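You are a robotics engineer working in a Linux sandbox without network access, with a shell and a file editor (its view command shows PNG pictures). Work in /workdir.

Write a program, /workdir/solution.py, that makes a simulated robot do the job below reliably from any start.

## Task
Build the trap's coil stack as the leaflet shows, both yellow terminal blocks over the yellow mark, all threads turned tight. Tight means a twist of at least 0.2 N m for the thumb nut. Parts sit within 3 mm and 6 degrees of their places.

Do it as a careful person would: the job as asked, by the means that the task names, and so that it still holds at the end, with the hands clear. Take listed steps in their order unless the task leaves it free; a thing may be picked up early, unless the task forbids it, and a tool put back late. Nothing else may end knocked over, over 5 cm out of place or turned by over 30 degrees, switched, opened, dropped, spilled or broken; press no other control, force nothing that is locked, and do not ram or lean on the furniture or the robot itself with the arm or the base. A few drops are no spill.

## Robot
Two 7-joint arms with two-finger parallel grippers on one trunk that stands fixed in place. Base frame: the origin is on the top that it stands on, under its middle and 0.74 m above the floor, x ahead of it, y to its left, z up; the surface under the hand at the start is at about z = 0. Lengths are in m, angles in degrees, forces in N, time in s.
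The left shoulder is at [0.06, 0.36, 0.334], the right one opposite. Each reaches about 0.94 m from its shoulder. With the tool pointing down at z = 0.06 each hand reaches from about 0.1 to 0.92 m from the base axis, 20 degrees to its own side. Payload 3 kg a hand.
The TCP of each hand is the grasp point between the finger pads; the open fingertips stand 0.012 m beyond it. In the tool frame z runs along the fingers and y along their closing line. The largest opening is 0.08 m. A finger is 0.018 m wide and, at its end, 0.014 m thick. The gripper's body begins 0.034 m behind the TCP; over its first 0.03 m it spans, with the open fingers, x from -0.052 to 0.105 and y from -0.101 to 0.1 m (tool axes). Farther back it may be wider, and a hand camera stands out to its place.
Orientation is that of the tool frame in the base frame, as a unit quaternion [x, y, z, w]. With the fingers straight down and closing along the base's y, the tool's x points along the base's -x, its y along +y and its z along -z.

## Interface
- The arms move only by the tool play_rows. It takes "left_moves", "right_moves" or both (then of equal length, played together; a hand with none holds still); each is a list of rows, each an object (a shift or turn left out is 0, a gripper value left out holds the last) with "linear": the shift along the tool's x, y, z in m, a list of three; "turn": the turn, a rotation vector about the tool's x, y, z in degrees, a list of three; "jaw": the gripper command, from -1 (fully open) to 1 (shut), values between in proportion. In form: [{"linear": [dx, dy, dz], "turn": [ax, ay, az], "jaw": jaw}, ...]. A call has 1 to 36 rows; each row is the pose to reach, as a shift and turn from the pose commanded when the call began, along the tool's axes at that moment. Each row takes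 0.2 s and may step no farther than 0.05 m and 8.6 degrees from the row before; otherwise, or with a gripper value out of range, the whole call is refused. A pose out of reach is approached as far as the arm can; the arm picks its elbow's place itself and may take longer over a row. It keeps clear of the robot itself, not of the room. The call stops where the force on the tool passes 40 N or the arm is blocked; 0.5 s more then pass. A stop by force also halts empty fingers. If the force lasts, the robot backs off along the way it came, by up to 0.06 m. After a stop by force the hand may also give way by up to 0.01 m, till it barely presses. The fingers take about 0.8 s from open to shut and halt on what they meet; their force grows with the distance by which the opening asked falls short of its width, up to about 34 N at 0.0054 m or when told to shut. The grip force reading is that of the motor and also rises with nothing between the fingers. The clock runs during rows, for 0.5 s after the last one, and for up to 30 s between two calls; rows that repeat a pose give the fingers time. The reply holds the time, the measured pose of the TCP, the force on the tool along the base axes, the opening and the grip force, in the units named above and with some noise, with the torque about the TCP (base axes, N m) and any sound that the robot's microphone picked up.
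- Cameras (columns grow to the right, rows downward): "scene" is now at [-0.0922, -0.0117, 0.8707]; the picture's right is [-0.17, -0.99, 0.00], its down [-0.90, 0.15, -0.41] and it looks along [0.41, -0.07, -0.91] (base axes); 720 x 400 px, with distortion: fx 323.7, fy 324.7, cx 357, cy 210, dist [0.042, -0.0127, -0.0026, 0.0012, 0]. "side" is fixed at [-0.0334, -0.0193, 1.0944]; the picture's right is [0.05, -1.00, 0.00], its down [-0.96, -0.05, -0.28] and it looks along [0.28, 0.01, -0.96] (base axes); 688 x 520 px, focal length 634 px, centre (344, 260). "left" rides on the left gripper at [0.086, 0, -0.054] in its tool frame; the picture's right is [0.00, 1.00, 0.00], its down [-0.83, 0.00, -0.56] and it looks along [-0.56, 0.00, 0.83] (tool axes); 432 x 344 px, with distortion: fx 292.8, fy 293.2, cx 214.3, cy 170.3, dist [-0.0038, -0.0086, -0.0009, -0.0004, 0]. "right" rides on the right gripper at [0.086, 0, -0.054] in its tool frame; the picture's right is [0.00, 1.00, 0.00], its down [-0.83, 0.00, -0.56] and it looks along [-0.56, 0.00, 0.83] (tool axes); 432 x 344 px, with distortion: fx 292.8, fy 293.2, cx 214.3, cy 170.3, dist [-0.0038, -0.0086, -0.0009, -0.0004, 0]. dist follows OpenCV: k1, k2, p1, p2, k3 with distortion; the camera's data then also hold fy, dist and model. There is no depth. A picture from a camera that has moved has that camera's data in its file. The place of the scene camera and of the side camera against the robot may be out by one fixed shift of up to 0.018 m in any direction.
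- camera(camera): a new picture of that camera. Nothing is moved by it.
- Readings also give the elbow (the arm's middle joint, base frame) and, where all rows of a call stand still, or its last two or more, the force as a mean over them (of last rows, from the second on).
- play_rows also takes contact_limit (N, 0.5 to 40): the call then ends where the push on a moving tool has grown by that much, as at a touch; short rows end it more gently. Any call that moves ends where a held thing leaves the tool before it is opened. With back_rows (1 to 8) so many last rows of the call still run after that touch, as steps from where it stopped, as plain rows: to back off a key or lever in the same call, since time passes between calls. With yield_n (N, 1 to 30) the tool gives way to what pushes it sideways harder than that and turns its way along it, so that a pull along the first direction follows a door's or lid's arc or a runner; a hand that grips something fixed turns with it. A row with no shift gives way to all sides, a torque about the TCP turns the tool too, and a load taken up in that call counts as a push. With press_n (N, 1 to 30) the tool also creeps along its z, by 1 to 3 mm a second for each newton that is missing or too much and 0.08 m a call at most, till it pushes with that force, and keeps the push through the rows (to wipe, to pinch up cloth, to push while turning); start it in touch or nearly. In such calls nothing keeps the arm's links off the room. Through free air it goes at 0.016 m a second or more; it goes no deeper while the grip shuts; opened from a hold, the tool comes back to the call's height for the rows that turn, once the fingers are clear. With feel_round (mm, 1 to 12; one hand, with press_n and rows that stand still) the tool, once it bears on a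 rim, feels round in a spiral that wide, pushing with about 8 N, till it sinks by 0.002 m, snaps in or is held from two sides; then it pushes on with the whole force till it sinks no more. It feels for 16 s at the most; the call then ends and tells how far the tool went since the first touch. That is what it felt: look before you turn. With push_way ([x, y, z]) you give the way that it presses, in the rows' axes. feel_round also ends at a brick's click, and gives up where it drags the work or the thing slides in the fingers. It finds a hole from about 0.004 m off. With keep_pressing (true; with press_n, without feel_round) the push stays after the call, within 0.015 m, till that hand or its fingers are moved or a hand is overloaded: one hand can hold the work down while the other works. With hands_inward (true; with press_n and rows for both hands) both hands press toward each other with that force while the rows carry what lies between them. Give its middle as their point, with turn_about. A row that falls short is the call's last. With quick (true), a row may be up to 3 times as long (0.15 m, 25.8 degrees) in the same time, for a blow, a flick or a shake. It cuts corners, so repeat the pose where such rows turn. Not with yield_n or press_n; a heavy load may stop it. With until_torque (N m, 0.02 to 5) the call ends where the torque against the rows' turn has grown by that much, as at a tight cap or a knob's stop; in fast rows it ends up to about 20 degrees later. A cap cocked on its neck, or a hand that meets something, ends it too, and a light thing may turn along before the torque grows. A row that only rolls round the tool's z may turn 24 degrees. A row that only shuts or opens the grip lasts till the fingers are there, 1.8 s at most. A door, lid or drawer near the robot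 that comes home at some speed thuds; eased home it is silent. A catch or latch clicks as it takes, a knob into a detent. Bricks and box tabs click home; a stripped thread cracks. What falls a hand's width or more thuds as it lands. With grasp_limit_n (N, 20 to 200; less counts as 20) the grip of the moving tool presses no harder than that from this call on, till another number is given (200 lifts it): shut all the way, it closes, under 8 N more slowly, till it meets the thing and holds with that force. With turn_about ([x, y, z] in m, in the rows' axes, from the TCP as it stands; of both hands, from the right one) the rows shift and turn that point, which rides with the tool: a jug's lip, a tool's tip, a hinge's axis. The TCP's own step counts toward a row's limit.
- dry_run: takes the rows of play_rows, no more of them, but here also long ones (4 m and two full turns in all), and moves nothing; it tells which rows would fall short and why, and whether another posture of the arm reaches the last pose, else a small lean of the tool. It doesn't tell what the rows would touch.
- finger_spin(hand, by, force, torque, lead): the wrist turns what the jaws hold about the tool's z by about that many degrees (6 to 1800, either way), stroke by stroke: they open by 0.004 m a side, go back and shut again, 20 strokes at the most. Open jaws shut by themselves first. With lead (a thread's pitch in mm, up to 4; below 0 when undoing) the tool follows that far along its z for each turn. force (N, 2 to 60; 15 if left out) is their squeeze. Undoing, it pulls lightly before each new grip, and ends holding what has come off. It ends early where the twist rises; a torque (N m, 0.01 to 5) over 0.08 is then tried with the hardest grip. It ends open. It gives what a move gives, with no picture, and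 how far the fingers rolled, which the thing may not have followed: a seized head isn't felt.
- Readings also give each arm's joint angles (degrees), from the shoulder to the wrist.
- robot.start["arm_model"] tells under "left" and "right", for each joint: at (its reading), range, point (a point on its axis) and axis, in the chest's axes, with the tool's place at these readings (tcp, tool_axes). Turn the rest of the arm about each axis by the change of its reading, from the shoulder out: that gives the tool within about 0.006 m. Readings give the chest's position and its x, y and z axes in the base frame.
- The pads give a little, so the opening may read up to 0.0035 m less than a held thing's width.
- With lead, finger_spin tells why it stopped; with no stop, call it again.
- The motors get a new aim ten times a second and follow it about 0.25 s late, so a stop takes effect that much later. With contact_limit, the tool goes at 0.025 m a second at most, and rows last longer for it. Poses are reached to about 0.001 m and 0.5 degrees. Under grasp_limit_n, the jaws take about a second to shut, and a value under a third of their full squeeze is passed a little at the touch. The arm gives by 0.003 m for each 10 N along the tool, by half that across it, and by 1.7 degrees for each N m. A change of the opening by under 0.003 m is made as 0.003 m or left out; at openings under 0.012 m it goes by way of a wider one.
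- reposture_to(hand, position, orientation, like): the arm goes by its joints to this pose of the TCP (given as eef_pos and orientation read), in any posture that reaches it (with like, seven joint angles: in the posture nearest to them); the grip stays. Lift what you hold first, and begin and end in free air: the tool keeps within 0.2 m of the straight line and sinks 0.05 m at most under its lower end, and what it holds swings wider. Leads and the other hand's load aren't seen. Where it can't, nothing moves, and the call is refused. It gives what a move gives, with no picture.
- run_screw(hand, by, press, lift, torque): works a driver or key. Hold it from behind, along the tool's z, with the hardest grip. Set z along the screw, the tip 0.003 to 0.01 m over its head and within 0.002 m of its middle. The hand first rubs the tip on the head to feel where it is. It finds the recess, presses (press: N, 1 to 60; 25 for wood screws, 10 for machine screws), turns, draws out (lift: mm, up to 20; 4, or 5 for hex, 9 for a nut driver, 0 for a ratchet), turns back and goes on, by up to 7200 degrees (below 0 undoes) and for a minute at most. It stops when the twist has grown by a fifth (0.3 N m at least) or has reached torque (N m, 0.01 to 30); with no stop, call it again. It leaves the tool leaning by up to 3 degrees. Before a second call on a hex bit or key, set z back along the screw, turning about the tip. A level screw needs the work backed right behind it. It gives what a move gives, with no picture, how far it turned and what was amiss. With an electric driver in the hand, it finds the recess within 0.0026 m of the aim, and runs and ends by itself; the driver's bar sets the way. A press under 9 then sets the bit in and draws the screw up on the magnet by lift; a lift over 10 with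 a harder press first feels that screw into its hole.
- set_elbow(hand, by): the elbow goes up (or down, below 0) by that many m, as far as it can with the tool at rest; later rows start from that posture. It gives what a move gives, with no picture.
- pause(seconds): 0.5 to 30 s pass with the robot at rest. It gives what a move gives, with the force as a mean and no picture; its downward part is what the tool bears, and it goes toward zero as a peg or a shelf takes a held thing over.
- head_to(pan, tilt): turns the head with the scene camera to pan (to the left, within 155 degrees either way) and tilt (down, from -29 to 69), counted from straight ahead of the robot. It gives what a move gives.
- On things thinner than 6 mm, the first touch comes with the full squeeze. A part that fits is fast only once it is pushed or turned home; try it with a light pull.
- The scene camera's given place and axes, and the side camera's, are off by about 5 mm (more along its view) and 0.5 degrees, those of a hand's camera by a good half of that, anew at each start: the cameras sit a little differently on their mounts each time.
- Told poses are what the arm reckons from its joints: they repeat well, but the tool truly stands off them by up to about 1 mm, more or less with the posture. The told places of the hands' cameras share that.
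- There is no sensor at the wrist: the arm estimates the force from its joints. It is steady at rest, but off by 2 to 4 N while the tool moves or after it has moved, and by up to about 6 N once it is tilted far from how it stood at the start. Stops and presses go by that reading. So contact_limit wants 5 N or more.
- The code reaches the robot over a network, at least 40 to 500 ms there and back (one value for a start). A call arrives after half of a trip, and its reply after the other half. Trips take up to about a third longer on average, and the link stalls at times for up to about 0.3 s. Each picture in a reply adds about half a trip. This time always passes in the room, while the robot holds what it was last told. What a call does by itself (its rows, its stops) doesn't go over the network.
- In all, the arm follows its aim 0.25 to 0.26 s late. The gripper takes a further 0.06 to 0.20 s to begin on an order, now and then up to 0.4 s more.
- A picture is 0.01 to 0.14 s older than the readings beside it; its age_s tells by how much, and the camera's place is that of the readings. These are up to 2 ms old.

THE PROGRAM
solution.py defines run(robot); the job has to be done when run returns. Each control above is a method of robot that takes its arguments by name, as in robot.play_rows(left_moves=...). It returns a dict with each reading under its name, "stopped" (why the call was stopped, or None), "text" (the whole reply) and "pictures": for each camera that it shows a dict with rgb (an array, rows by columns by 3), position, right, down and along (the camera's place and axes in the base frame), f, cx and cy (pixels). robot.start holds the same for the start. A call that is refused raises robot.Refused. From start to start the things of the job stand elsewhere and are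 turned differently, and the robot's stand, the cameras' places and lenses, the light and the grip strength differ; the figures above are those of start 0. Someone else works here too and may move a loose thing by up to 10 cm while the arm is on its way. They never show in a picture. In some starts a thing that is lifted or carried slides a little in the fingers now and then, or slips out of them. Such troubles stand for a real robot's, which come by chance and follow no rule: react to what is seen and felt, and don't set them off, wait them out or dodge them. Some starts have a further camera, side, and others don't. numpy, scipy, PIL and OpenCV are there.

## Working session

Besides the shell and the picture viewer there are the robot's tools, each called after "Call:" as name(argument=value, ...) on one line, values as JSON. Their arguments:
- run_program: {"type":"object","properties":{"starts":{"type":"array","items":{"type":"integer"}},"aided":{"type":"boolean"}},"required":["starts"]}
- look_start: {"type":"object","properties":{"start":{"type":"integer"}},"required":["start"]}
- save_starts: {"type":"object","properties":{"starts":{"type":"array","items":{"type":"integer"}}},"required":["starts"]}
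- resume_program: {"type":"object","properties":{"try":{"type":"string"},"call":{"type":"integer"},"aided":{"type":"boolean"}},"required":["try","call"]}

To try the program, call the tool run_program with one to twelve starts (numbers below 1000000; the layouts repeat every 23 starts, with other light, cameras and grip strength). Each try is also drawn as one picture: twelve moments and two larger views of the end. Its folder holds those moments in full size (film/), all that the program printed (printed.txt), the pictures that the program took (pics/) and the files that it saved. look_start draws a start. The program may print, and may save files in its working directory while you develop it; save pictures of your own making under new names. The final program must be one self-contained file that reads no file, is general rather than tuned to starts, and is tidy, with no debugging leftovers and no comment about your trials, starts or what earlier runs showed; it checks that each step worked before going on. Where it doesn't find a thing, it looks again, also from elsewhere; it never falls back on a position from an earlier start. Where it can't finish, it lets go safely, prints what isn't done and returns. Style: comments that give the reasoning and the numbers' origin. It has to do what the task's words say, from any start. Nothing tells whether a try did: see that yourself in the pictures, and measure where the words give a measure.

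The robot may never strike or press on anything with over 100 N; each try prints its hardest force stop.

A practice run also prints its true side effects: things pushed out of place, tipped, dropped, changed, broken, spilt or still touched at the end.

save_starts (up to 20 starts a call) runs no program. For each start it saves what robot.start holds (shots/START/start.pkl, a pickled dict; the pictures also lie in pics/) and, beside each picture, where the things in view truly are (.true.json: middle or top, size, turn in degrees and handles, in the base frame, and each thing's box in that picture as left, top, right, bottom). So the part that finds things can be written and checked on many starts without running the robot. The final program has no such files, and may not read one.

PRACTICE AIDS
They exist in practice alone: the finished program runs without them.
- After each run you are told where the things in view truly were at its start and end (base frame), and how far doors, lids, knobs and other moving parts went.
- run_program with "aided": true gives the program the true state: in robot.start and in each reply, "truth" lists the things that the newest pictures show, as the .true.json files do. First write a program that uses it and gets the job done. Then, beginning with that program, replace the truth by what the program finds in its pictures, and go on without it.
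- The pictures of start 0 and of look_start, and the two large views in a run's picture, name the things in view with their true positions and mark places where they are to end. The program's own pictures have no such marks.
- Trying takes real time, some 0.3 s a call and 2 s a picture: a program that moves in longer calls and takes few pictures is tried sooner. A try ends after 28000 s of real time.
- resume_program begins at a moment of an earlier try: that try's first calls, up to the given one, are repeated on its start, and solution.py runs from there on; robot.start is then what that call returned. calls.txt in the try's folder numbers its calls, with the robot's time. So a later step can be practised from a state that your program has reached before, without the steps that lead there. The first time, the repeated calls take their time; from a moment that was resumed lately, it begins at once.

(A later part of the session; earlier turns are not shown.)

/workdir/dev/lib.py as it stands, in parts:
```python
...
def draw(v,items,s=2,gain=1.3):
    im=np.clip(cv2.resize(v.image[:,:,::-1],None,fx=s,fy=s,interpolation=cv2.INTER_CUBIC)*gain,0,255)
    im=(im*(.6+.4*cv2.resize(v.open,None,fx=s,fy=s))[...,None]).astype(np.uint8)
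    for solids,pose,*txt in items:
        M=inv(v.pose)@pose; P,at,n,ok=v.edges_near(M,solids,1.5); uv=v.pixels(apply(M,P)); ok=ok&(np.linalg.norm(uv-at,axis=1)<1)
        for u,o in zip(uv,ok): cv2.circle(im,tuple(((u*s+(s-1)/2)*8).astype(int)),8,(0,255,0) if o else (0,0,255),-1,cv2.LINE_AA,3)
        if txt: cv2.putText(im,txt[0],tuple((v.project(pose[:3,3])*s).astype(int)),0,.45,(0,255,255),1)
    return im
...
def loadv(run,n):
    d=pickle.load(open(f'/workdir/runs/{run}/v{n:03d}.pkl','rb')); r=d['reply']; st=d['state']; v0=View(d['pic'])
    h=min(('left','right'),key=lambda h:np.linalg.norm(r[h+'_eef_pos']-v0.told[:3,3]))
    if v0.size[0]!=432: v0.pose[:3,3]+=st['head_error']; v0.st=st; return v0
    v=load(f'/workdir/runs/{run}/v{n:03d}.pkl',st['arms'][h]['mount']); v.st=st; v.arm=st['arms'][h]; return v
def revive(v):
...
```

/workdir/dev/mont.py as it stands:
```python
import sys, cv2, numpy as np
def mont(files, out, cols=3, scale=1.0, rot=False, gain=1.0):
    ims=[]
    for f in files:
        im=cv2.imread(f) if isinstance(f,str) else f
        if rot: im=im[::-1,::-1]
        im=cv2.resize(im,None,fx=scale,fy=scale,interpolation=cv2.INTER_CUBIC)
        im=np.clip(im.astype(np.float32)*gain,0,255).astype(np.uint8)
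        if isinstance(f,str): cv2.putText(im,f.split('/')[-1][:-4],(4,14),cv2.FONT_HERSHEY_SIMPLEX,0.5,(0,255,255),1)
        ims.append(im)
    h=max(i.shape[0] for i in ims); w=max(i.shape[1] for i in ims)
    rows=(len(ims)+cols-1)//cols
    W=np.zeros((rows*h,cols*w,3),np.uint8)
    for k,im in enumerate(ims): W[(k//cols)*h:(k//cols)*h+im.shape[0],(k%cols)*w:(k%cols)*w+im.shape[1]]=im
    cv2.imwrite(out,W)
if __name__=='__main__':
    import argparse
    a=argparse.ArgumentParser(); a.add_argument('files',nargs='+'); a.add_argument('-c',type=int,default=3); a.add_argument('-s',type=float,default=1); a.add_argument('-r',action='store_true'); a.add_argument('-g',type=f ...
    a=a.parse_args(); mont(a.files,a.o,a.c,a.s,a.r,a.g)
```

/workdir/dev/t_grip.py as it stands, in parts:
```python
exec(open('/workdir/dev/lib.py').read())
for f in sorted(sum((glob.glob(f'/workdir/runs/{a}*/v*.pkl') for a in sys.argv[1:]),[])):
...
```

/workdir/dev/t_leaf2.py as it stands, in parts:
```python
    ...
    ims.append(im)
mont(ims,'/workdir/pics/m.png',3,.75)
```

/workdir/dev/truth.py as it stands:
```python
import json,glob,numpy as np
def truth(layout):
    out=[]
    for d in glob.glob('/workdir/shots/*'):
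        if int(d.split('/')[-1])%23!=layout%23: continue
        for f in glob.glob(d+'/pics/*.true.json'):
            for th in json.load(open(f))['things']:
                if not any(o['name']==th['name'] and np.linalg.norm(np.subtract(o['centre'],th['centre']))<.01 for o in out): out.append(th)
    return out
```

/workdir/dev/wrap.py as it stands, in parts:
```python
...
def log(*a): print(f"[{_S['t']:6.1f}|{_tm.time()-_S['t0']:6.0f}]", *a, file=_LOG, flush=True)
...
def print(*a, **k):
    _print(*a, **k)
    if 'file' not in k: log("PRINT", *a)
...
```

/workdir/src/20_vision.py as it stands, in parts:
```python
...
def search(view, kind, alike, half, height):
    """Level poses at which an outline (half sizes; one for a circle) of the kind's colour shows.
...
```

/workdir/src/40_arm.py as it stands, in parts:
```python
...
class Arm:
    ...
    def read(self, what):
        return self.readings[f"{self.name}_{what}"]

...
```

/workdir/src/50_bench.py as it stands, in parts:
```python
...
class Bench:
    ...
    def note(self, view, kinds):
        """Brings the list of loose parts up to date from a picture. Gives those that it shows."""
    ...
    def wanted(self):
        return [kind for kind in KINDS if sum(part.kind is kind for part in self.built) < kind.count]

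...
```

```bash
cd /workdir && python - <<'E'
exec(open('/workdir/dev/lib.py').read())
import re
def after(run,pat,k=0,m=0):
    L=open(f'/workdir/runs/{run}/log.txt').read().split('\n'); i=[i for i,l in enumerate(L) if re.search(pat,l)][k]
    return [int(re.search(r'#(\d+)',l).group(1)) for l in L[i:] if 'camera' in l][m]
def before(run,pat,k=0):
    L=open(f'/workdir/runs/{run}/log.txt').read().split('\n'); i=[i for i,l in enumerate(L) if re.search(pat,l)][k]
    return [int(re.search(r'#(\d+)',l).group(1)) for l in L[:i] if 'camera' in l][-1]
ims=[]
for run,n in [('013_start0',53),('013_start2',27),('013_start3',after('013_start3','PRINT.*slipped',0)),('013_start3',after('013_start3','PRINT.*slipped',1)),('013_start19',after('013_start19','PRINT.*slipped')),
   ('013_start4',before('013_start4','PRINT.*not where',-1)),('013_start8',before('013_start8','PRINT.*not where',-1)),('013_start16',before('013_start16','PRINT.*not where',-1)),('013_start19',before('013_start19','PRINT.*not where',-1))]:
    v=loadv(run,n); j=revive(v); seen=j.note(v,j.wanted()); im=draw(v,[(t.kind.solids,t.pose,f'{t.kind.name} {t.merit:.2f}') for t in seen],s=1.5); cv2.putText(im,f'{run} {n}',(5,15),0,.5,(0,255,255),1); ims.append(im)
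    print(run,n,[(k,p[:2,3].round(3),round(m,2)) for k,p,m in v.st['loose']])
mont(ims,'/workdir/pics/m.png',3,1)
E
```

```text
013_start0 53 [('blue coil', array([ 0.459, -0.209]), np.float64(0.61)), ('clamp plate', array([ 0.18 , -0.158]), np.float64(0.56)), ('glass cell', array([0.327, 0.368]), np.float64(0.56)), ('thumb nut', array([ 0.362, -0.477]), np.float64(0.46)), ('thumb nut', array([ 0.372, -0.329]), np.float64(0.42)), ('thumb nut', array([ 0.501, -0.366]), np.float64(0.36)), ('thumb nut', array([ 0.317, -0.235]), np.float64(0.34)), ('spacer sleeve', array([0.245, 0.258]), np.float64(0.62)), ('spacer sleeve', array([0.113, 0.218]), np.float64(0.59)), ('spacer sleeve', array([0.184, 0.162]), np.float64(0.59)), ('spacer sleeve', array([0.441, 0.243]), np.float64(0.38))]
013_start2 27 [('blue coil', array([ 0.459, -0.134]), np.float64(0.64)), ('cell cradle', array([0.395, 0.381]), np.float64(0.78)), ('clamp plate', array([ 0.29 , -0.075]), np.float64(0.46)), ('glass cell', array([0.462, 0.549]), np.float64(0.65)), ('thumb nut', array([0.269, 0.025]), np.float64(0.69)), ('thumb nut', array([ 0.155, -0.06 ]), np.float64(0.51)), ('thumb nut', array([ 0.406, -0.245]), np.float64(0.45)), ('thumb nut', array([ 0.214, -0.193]), np.float64(0.41)), ('spacer sleeve', array([0.543, 0.554]), np.float64(0.55)), ('spacer sleeve', array([0.287, 0.281]), np.float64(0.53)), ('spacer sleeve', array([0.243, 0.444]), np.float64(0.3))]
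013_start3 58 [('blue coil', array([ 0.373, -0.35 ]), np.float64(0.6)), ('clamp plate', array([ 0.21 , -0.293]), np.float64(0.39)), ('glass cell', array([0.066, 0.218]), np.float64(0.62)), ('thumb nut', array([ 0.267, -0.453]), np.float64(0.36)), ('thumb nut', array([ 0.493, -0.402]), np.float64(0.36)), ('thumb nut', array([ 0.431, -0.231]), np.float64(0.29)), ('spacer sleeve', array([0.342, 0.277]), np.float64(0.7)), ('spacer sleeve', array([0.286, 0.075]), np.float64(0.45)), ('spacer sleeve', array([ 0.148, -0.071]), np.float64(0.28))]
013_start3 70 [('blue coil', array([ 0.373, -0.35 ]), np.float64(0.6)), ('clamp plate', array([ 0.21 , -0.293]), np.float64(0.39)), ('glass cell', array([0.066, 0.218]), np.float64(0.62)), ('thumb nut', array([ 0.267, -0.453]), np.float64(0.36)), ('thumb nut', array([ 0.493, -0.402]), np.float64(0.36)), ('thumb nut', array([ 0.431, -0.231]), np.float64(0.29)), ('spacer sleeve', array([0.34 , 0.274]), np.float64(0.48)), ('spacer sleeve', array([0.287, 0.076]), np.float64(0.38)), ('spacer sleeve', array([ 0.148, -0.071]), np.float64(0.28))]
013_start19 55 [('blue coil', array([ 0.346, -0.2  ]), np.float64(0.62)), ('clamp plate', array([ 0.139, -0.058]), np.float64(0.61)), ('glass cell', array([0.379, 0.298]), np.float64(0.41)), ('thumb nut', array([ 0.478, -0.286]), np.float64(0.38)), ('thumb nut', array([ 0.393, -0.324]), np.float64(0.38)), ('thumb nut', array([ 0.018, -0.1  ]), np.float64(0.3)), ('thumb nut', array([ 0.227, -0.389]), np.float64(0.25)), ('spacer sleeve', array([0.289, 0.307]), np.float64(0.69)), ('spacer sleeve', array([0.332, 0.162]), np.float64(0.49)), ('spacer sleeve', array([0.26 , 0.231]), np.float64(0.42))]
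013_start4 316 [('thumb nut', array([ 0.234, -0.482]), np.float64(0.54))]
013_start8 180 [('blue coil', array([ 0.389, -0.45 ]), np.float64(0.61)), ('thumb nut', array([ 0.27 , -0.614]), np.float64(0.34)), ('thumb nut', array([ 0.501, -0.411]), np.float64(0.32)), ('thumb nut', array([ 0.323, -0.308]), np.float64(0.31)), ('spacer sleeve', array([0.289, 0.299]), np.float64(0.51))]
013_start16 191 [('clamp plate', array([ 0.453, -0.563]), np.float64(0.45)), ('thumb nut', array([ 0.332, -0.347]), np.float64(0.29)), ('thumb nut', array([ 0.474, -0.413]), np.float64(0.27)), ('thumb nut', array([ 0.282, -0.287]), np.float64(0.26)), ('spacer sleeve', array([ 0.207, -0.007]), np.float64(0.44))]
013_start19 192 [('glass cell', array([0.509, 0.078]), np.float64(0.31)), ('blue coil', array([ 0.346, -0.2  ]), np.float64(0.61)), ('clamp plate', array([ 0.138, -0.059]), np.float64(0.61)), ('thumb nut', array([ 0.393, -0.324]), np.float64(0.39)), ('thumb nut', array([ 0.477, -0.286]), np.float64(0.38)), ('thumb nut', array([ 0.018, -0.1  ]), np.float64(0.33)), ('thumb nut', array([ 0.227, -0.389]), np.float64(0.26)), ('spacer sleeve', array([0.29 , 0.306]), np.float64(0.41)), ('spacer sleeve', array([0.07 , 0.272]), np.float64(0.37))]
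```

View /workdir/pics/m.png

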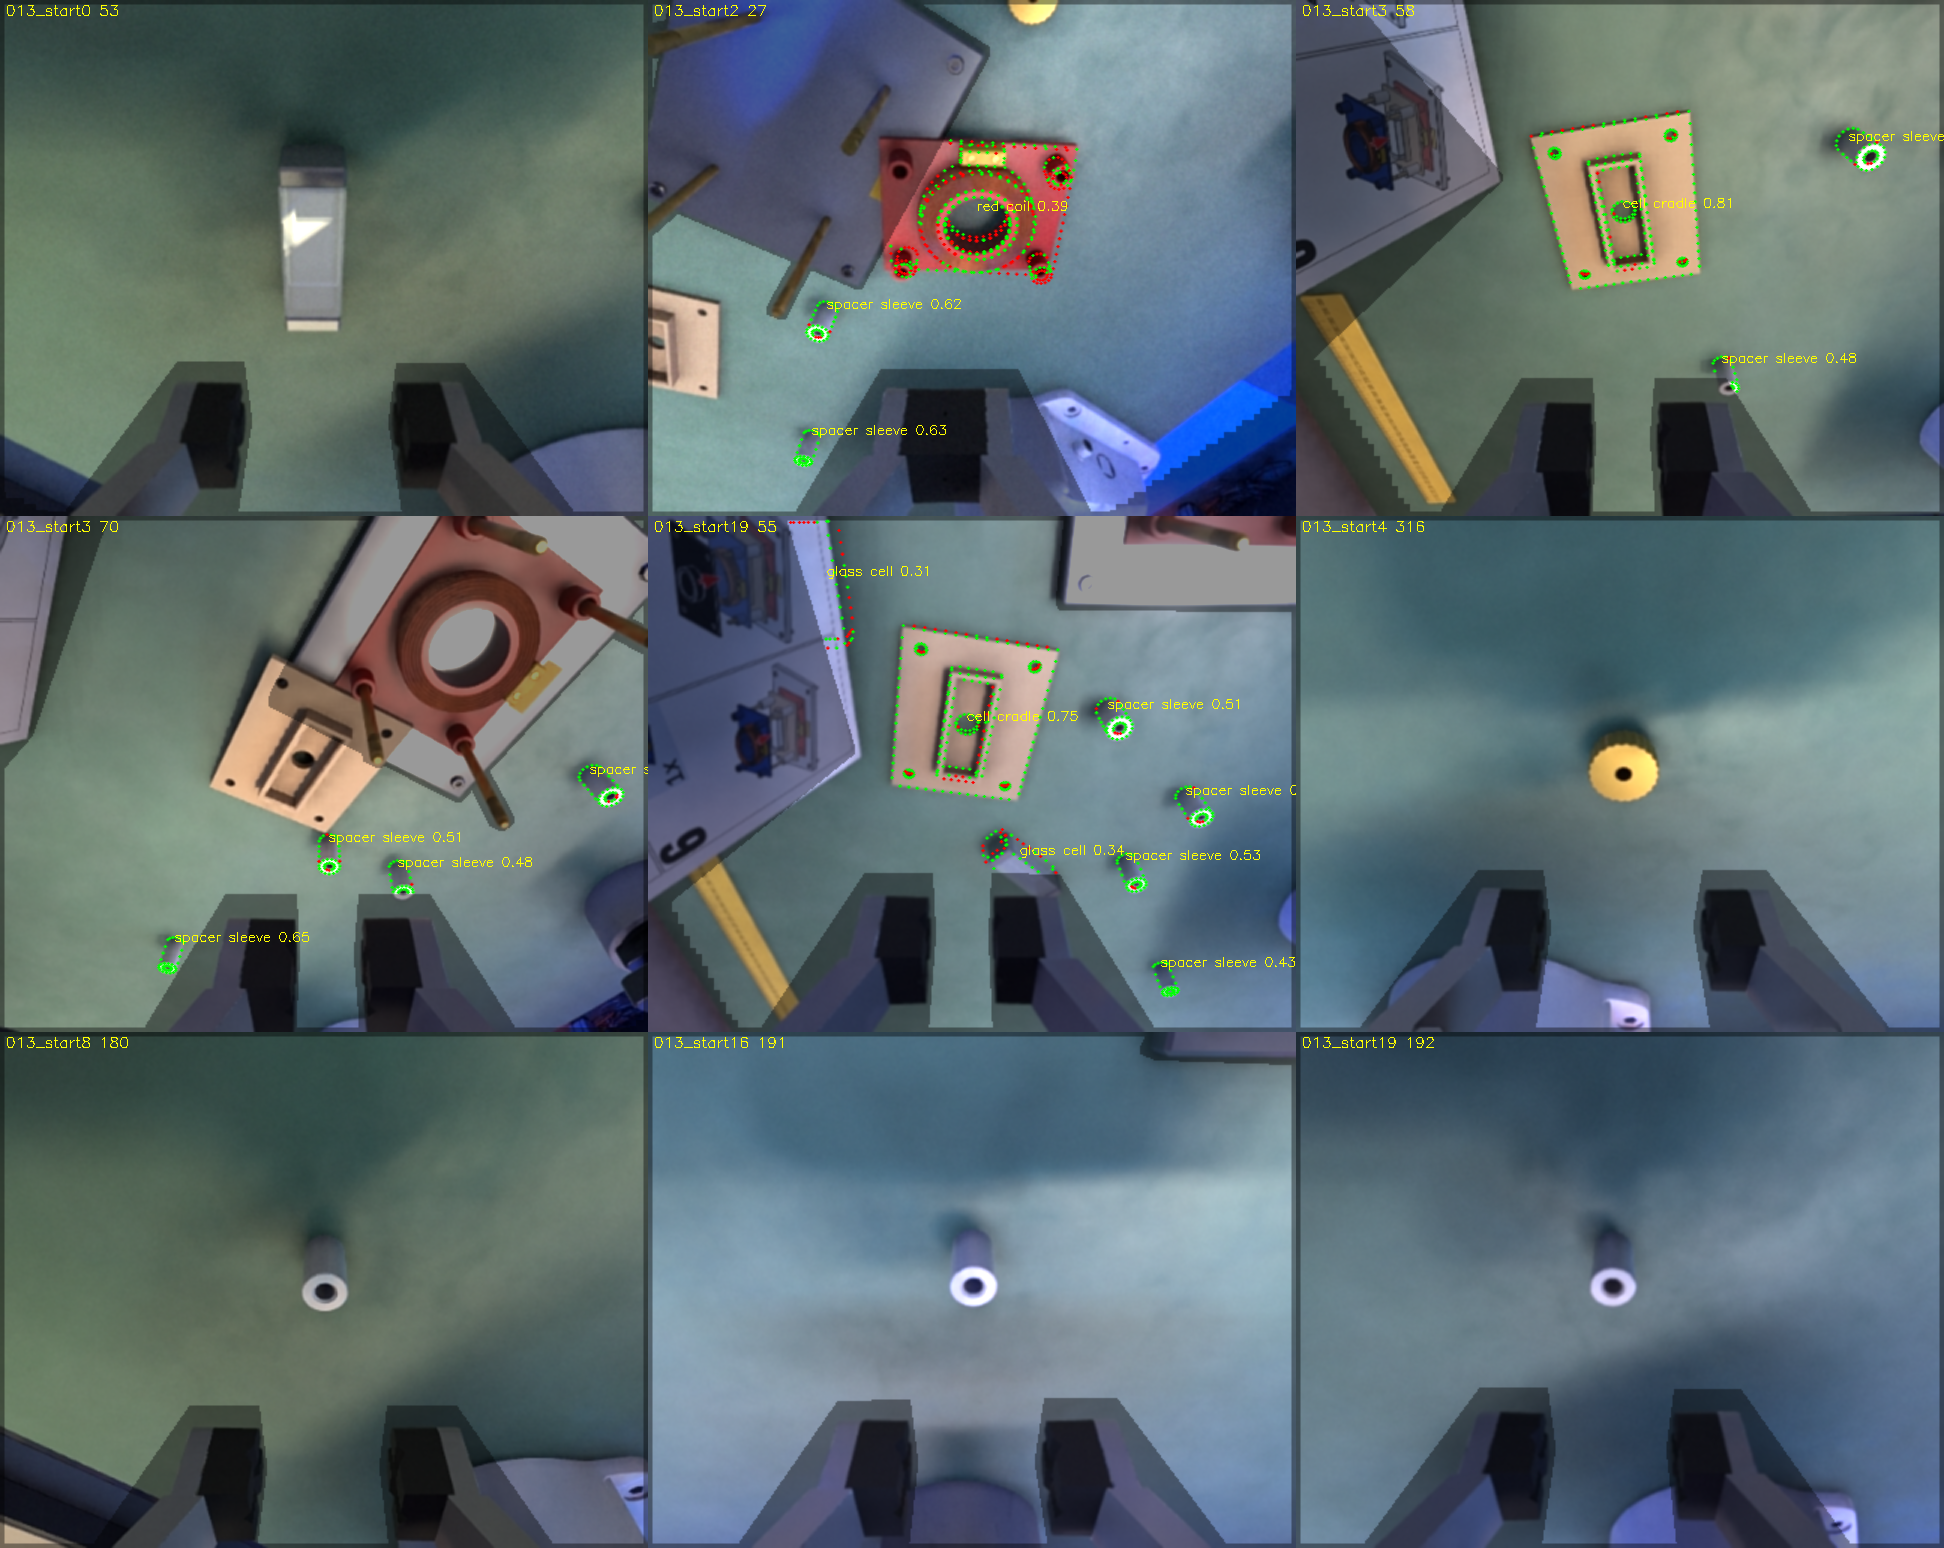

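```bash
cd /workdir && wc -l src/*.py dev/*.py && cat src/00_head.py src/10_parts.py
```

```text
    99 src/00_head.py
   169 src/10_parts.py
   310 src/20_vision.py
   263 src/30_kin.py
   110 src/40_arm.py
   191 src/50_bench.py
   354 src/60_job.py
    49 dev/base0.py
    23 dev/cal.py
    79 dev/dims.py
    26 dev/e1.py
    35 dev/e2.py
    47 dev/e3.py
    40 dev/e4.py
    30 dev/e5.py
    25 dev/e5base.py
    20 dev/e6.py
     5 dev/ed.py
    42 dev/fake.py
    24 dev/gen_tight.py
    36 dev/kin0.py
    43 dev/lib.py
    19 dev/mont.py
    33 dev/t_col.py
    49 dev/t_dims.py
     9 dev/t_grip.py
    24 dev/t_hard.py
    28 dev/t_leaf.py
    15 dev/t_leaf2.py
    12 dev/t_mat.py
     9 dev/t_prof.py
    31 dev/t_reach.py
     9 dev/t_rows.py
    14 dev/t_scene.py
    36 dev/t_sight.py
    21 dev/t_tint.py
     9 dev/truth.py
    17 dev/util.py
    54 dev/vis0.py
    69 dev/wrap.py
    35 dev/x_margin.py
  2513 total
"""Builds the trap's coil stack on its four rods."""
import collections
import copy
import functools
import itertools
import math

import cv2
import numpy as np
from scipy.optimize import least_squares
from scipy.spatial.transform import Rotation

MM = 0.001


class Trouble(Exception):
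    """A step did not work; the text says what was seen or felt."""


# ---------------------------------------------------------------- poses (4 x 4 matrices)

inv = np.linalg.inv


def frame(axes, origin=(0, 0, 0)):
    pose = np.eye(4)
    pose[:3, :3], pose[:3, 3] = axes, origin
    return pose


def spin(axis, radians):
    """Rotation matrices about x, y or z, for one angle or an array of them."""
    k = "xyz".index(axis)
    i, j = (k + 1) % 3, (k + 2) % 3
    out = np.zeros(np.shape(radians) + (3, 3))
    out[..., i, i] = out[..., j, j] = np.cos(radians)
    out[..., j, i] = np.sin(radians)
    out[..., i, j] = -out[..., j, i]
    out[..., k, k] = 1
    return out


def shift(x=0.0, y=0.0, z=0.0):
    return frame(np.eye(3), (x, y, z))


def turn(axis, degrees):
    return frame(spin(axis, math.radians(degrees)))


def level(x, y, z, yaw):
    return shift(x, y, z) @ turn("z", yaw)


def nudge(six):
    """The pose for a shift (m) and a rotation vector (radians)."""
    return frame(cv2.Rodrigues(np.array(six[3:], float))[0], six[:3])


def offset(start, end):
    """The inverse of nudge: from start to end, in start's axes."""
    step = inv(start) @ end
    return np.r_[step[:3, 3], Rotation.from_matrix(step[:3, :3]).as_rotvec()]


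def size_of(way):
    """An offset as one length, with its turn counted at 0.1 m from the axis."""
    return np.linalg.norm(way * [1, 1, 1, 0.1, 0.1, 0.1])


def raised(pose, height):
    return shift(z=height) @ pose


def apply(pose, points):
    return points @ pose[:3, :3].T + pose[:3, 3]


def heading(pose):
    return math.degrees(math.atan2(pose[1, 0] - pose[0, 1], pose[0, 0] + pose[1, 1]))


def slant(pose):
    """Degrees between a pose's z axis and the upright."""
    return math.degrees(math.acos(min(1.0, max(-1.0, pose[2, 2]))))


def apart(a, b):
    """Level distance between two poses."""
    return math.hypot(*(a[:2, 3] - b[:2, 3]))


def wrap(degrees, period=360):
    return (degrees + period / 2) % period - period / 2


# Fingers down, closing along y, the hand's camera looking along x.
DOWN = turn("y", 180)


# ---------------------------------------------------------------- the parts
# Sizes are in mm and were measured from close pictures of the parts. Each part's frame lies in
# the middle of its underside, with x along its length; terminal blocks and the mark are at -y.

class Solid:
    """An upright box (size: length and width) or cylinder (size: radius), with holes in it."""

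    def __init__(self, x, y, size, low, high, holes=()):
        self.edged = True
        self.round = np.isscalar(size)
        self.middle = np.array([x, y, (low + high) / 2]) * MM
        self.half = np.array([*([size, size] if self.round else np.divide(size, 2)), (high - low) / 2]) * MM
        self.holes = holes

    def edges(self, eye, spacing):
        """Points along the edges that an eye may see, and the edges' directions there."""
        def line(a, b):
            length = np.linalg.norm(b - a)
            share = np.linspace(0, 1, 3 + int(length / spacing))[1:-1, None]
            return self.middle + a + share * (b - a), np.tile((b - a) / length, (len(share), 1))

        up = np.array([0, 0, self.half[2]])
        if self.round:
            radius = self.half[0]
            angle = np.linspace(0, 2 * np.pi, 10 + int(6 * radius / spacing), endpoint=False)
            ring = spin("z", angle)
            pieces = [(self.middle + ring[:, :, 0] * radius + end, ring[:, :, 1]) for end in (up, -up)]
            dx, dy = (eye - self.middle)[:2]
            grazing = math.acos(radius / max(math.hypot(dx, dy), radius))
            posts = spin("z", math.atan2(dy, dx) + np.array([grazing, -grazing]))[:, :, 0] * radius
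        else:
            posts = np.array([(1, 1, 0), (-1, 1, 0), (-1, -1, 0), (1, -1, 0)]) * self.half
            pieces = [line(posts[k - 1] + end, posts[k] + end) for k in range(4) for end in (up, -up)]
        return pieces + [line(post - up, post + up) for post in posts]

    def crossing(self, points, ways):
        """How far along each ray it enters and leaves this solid."""
        points = points - self.middle
        ways = np.where(np.abs(ways) < 1e-9, 1e-9, ways)
        enter = (-np.sign(ways) * self.half - points) / ways
        leave = (np.sign(ways) * self.half - points) / ways
        if self.round:
            a, b = (ways[:, :2] ** 2).sum(1), (points * ways)[:, :2].sum(1)
            root = np.sqrt(np.maximum(b * b - a * ((points[:, :2] ** 2).sum(1) - self.half[0] ** 2), 0))
            enter[:, :2], leave[:, :2] = ((-b - root) / a)[:, None], ((-b + root) / a)[:, None]
        return enter.max(1), leave.min(1)

    def hides(self, points, eye):
        ways = eye - points
        ways /= np.linalg.norm(ways, axis=1)[:, None]
        enter, leave = self.crossing(points, ways)
        enter = np.maximum(enter, 0)
        hidden = leave - enter > 0.3 * MM
        for hole in self.holes:
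            first, last = hole.crossing(points, ways)
            hidden &= (first > enter + 0.1 * MM) | (last < leave - 0.1 * MM)
        return hidden

    def screen(self, place):
        """A copy at a place that only hides things, 1 mm larger since parts have that much play."""
        other = copy.copy(self)
        other.middle, other.half, other.holes, other.edged = apply(place, self.middle), self.half + MM, (), False
        return other

    def corners(self):
        return self.middle + np.array(list(itertools.product((-1, 1), repeat=3))) * self.half


def outline(solids, eye, spacing):
    """The points on the edges of these solids that the eye does see, and their directions."""
    pieces = [piece for solid in solids if solid.edged
              for each in (solid, *solid.holes) for piece in each.edges(eye, spacing)]
    points, ways = (np.vstack(part) for part in zip(*pieces))
    seen = ~np.any([solid.hides(points, eye) for solid in solids], axis=0)
    return points[seen], ways[seen]


RODS = [(47, 36), (-47, 36), (-47, -36), (47, -36)]
BASE_TOP, ROD_TOP = 14, 108


def tube(x, y, outer, inner, low, high):
    return Solid(x, y, outer, low, high, [Solid(x, y, inner, low, high)])


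def plate(hole, middle_hole):
    holes = [Solid(x, y, hole, 0, 5) for x, y in RODS] + [Solid(0, 0, middle_hole, 0, 5)]
    return Solid(0, 0, (118, 96), 0, 5, holes)


class Kind:
    """One kind of part.

    solids: its shape; the first of them gives the outline by which it is searched for.
    tint: its colour against the mat round it, as (log R/G, log B/G, log G), and the spread of that.
    period: the turn (degrees) after which it looks the same; 0 for a round part.
    grip: the hand's turns against the part, the width that the jaws read on it (mm), and the
        height on the part (mm) down to which the fingertips go.
    yellow: where its terminal block or mark is."""

    def __init__(self, name, solids, tint, spread, period, grip=((), 0, 0), count=1, yellow=None):
        self.name, self.solids, self.period, self.count, self.yellow = name, solids, period, count, yellow
        self.tint, self.spread = np.array(tint), np.array(spread)
        self.hand_turns, self.width, self.tips = grip[0], grip[1] * MM, grip[2] * MM
        self.opening = min(self.width + 15 * MM, 0.08)
        self.corners = np.vstack([solid.corners() for solid in solids])
        self.half = np.abs(self.corners).max(0) * [1, 1, 0.5]
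        self.radius = math.hypot(*self.half[:2]) if period else self.half[0]
        self.small = self.radius < 0.05
        first = solids[0]
        # The ways in which it may rest: the pose, the outline's half sizes and the outline's height.
        self.rests = [(np.eye(4), first.half[:1 if first.round else 2], first.middle[2] + first.half[2])]


ANY_TURN = range(0, 360, 15)
# The base plate's rim is bevelled, so its outline lies 2 mm under its top; the rods' tips taper.
BASE = Kind("base", [Solid(0, 0, (180, 150), 0, BASE_TOP - 2), Solid(0, -59, (34, 12), BASE_TOP, BASE_TOP + 0.1),
                     *(Solid(x, y, 2.9, BASE_TOP, ROD_TOP - 3.5) for x, y in RODS)],
            (0.15, 0.35, 0.3), (0.15, 0.45, 0.9), 360, yellow=(0, -59, BASE_TOP))
# A coil is taken across its winding, between the bosses and clear of the terminal block.
COIL = [plate(4.1, 21), tube(0, 0, 37.5, 21, 5, 20), tube(0, 0, 36.2, 21, 20, 22), tube(0, 0, 25.5, 21, 22, 22.1),
        Solid(0, -43.3, (26, 8.4), 5, 16.5), *(tube(x, y, 6.9, 4.1, 5, 22) for x, y in RODS)]
COIL_GRIP = ((90, 270, 78, 102, 258, 282), 74, 6.5)
RED = Kind("red coil", COIL, (1.2, 0.05, -0.8), (0.45, 0.5, 0.7), 360, COIL_GRIP, yellow=(0, -44, 16))
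BLUE = Kind("blue coil", COIL, (-0.18, 0.72, -0.45), (0.22, 0.3, 0.6), 360, COIL_GRIP, yellow=(0, -44, 16))
CRADLE = Kind("cell cradle", [plate(3.5, 7.8), Solid(0, 0, (79.4, 31.5), 5, 16, [Solid(0, 0, (72, 24.5), 5, 16)])],
              (0.37, -0.1, 0.1), (0.12, 0.17, 0.5), 180, ((0, 180), 31, 6.5))
CLAMP = Kind("clamp plate", [plate(3.7, 16), tube(0, 0, 20.3, 16, 5, 19.5)],
             (0.22, 0.15, -0.75), (0.16, 0.32, 0.45), 180, (ANY_TURN, 40, 6.5))
# The cell is 70 mm long with its chamfered caps. It is held above the 11 mm that go into the pocket.
CELL = Kind("glass cell", [Solid(0, 0, (58, 22), 0, 22), *(Solid(x, 0, (5.2, 20.4), 0, 22) for x in (-31.6, 31.6))],
            (0.13, 0.3, 0.3), (0.1, 0.25, 0.55), 180, ((0, 180), 21.5, 12.5))
# A sleeve is held by its top, since the rod comes through it toward the palm.
SLEEVE = Kind("spacer sleeve", [tube(0, 0, 8, 3.9, 0, 27.6)], (0.2, 0.15, 0.25), (0.1, 0.15, 0.55), 0,
              (ANY_TURN, 15, 18.5), count=4)
SLEEVE.rests.append((shift(-0.014, 0, 0.008) @ turn("y", 90), np.array([0.014, 0.008]), 0.008))
NUT = Kind("thumb nut", [tube(0, 0, 12.5, 3.1, 5, 15), tube(0, 0, 7.7, 3.1, 0, 5)],
           (0.42, -0.5, 0.1), (0.18, 0.3, 0.7), 0, (ANY_TURN, 25, 4), count=4)
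KINDS = [RED, BLUE, CRADLE, CLAMP, CELL, NUT, SLEEVE]  # the large ones first

# The leaflet's steps 2 to 8: each part and its place on the base.
STEPS = ([(RED, shift(z=0.014)), (CRADLE, shift(z=0.036)), (CELL, shift(z=0.041))]
         + [(SLEEVE, shift(x * MM, y * MM, 0.041)) for x, y in RODS]
         + [(BLUE, shift(z=0.069)), (CLAMP, shift(z=0.091))]
         + [(NUT, shift(x * MM, y * MM, 0.096)) for x, y in RODS[::2] + RODS[1::2]])  # crosswise

# The leaflet itself: a board that leans back by 30 degrees from its lower edge.
LEAFLET = [Solid(0, 151.5, (420, 303), -1, 0)]
LEAFLET_LEAN = turn("x", 60)


class Thing:
    """A part and where it is."""

    def __init__(self, kind, pose):
        self.kind, self.pose, self.merit = kind, pose, 0.0

    def middle(self):
        return self.pose @ shift(z=self.kind.half[2])

    def lying(self):
        return slant(self.pose) > 45

    def footing(self):
        """The level pose on the table under it."""
        along = self.pose[:, 2 if self.lying() else 0]
        return level(*self.middle()[:2, 3], 0, math.degrees(math.atan2(along[1], along[0])))
```

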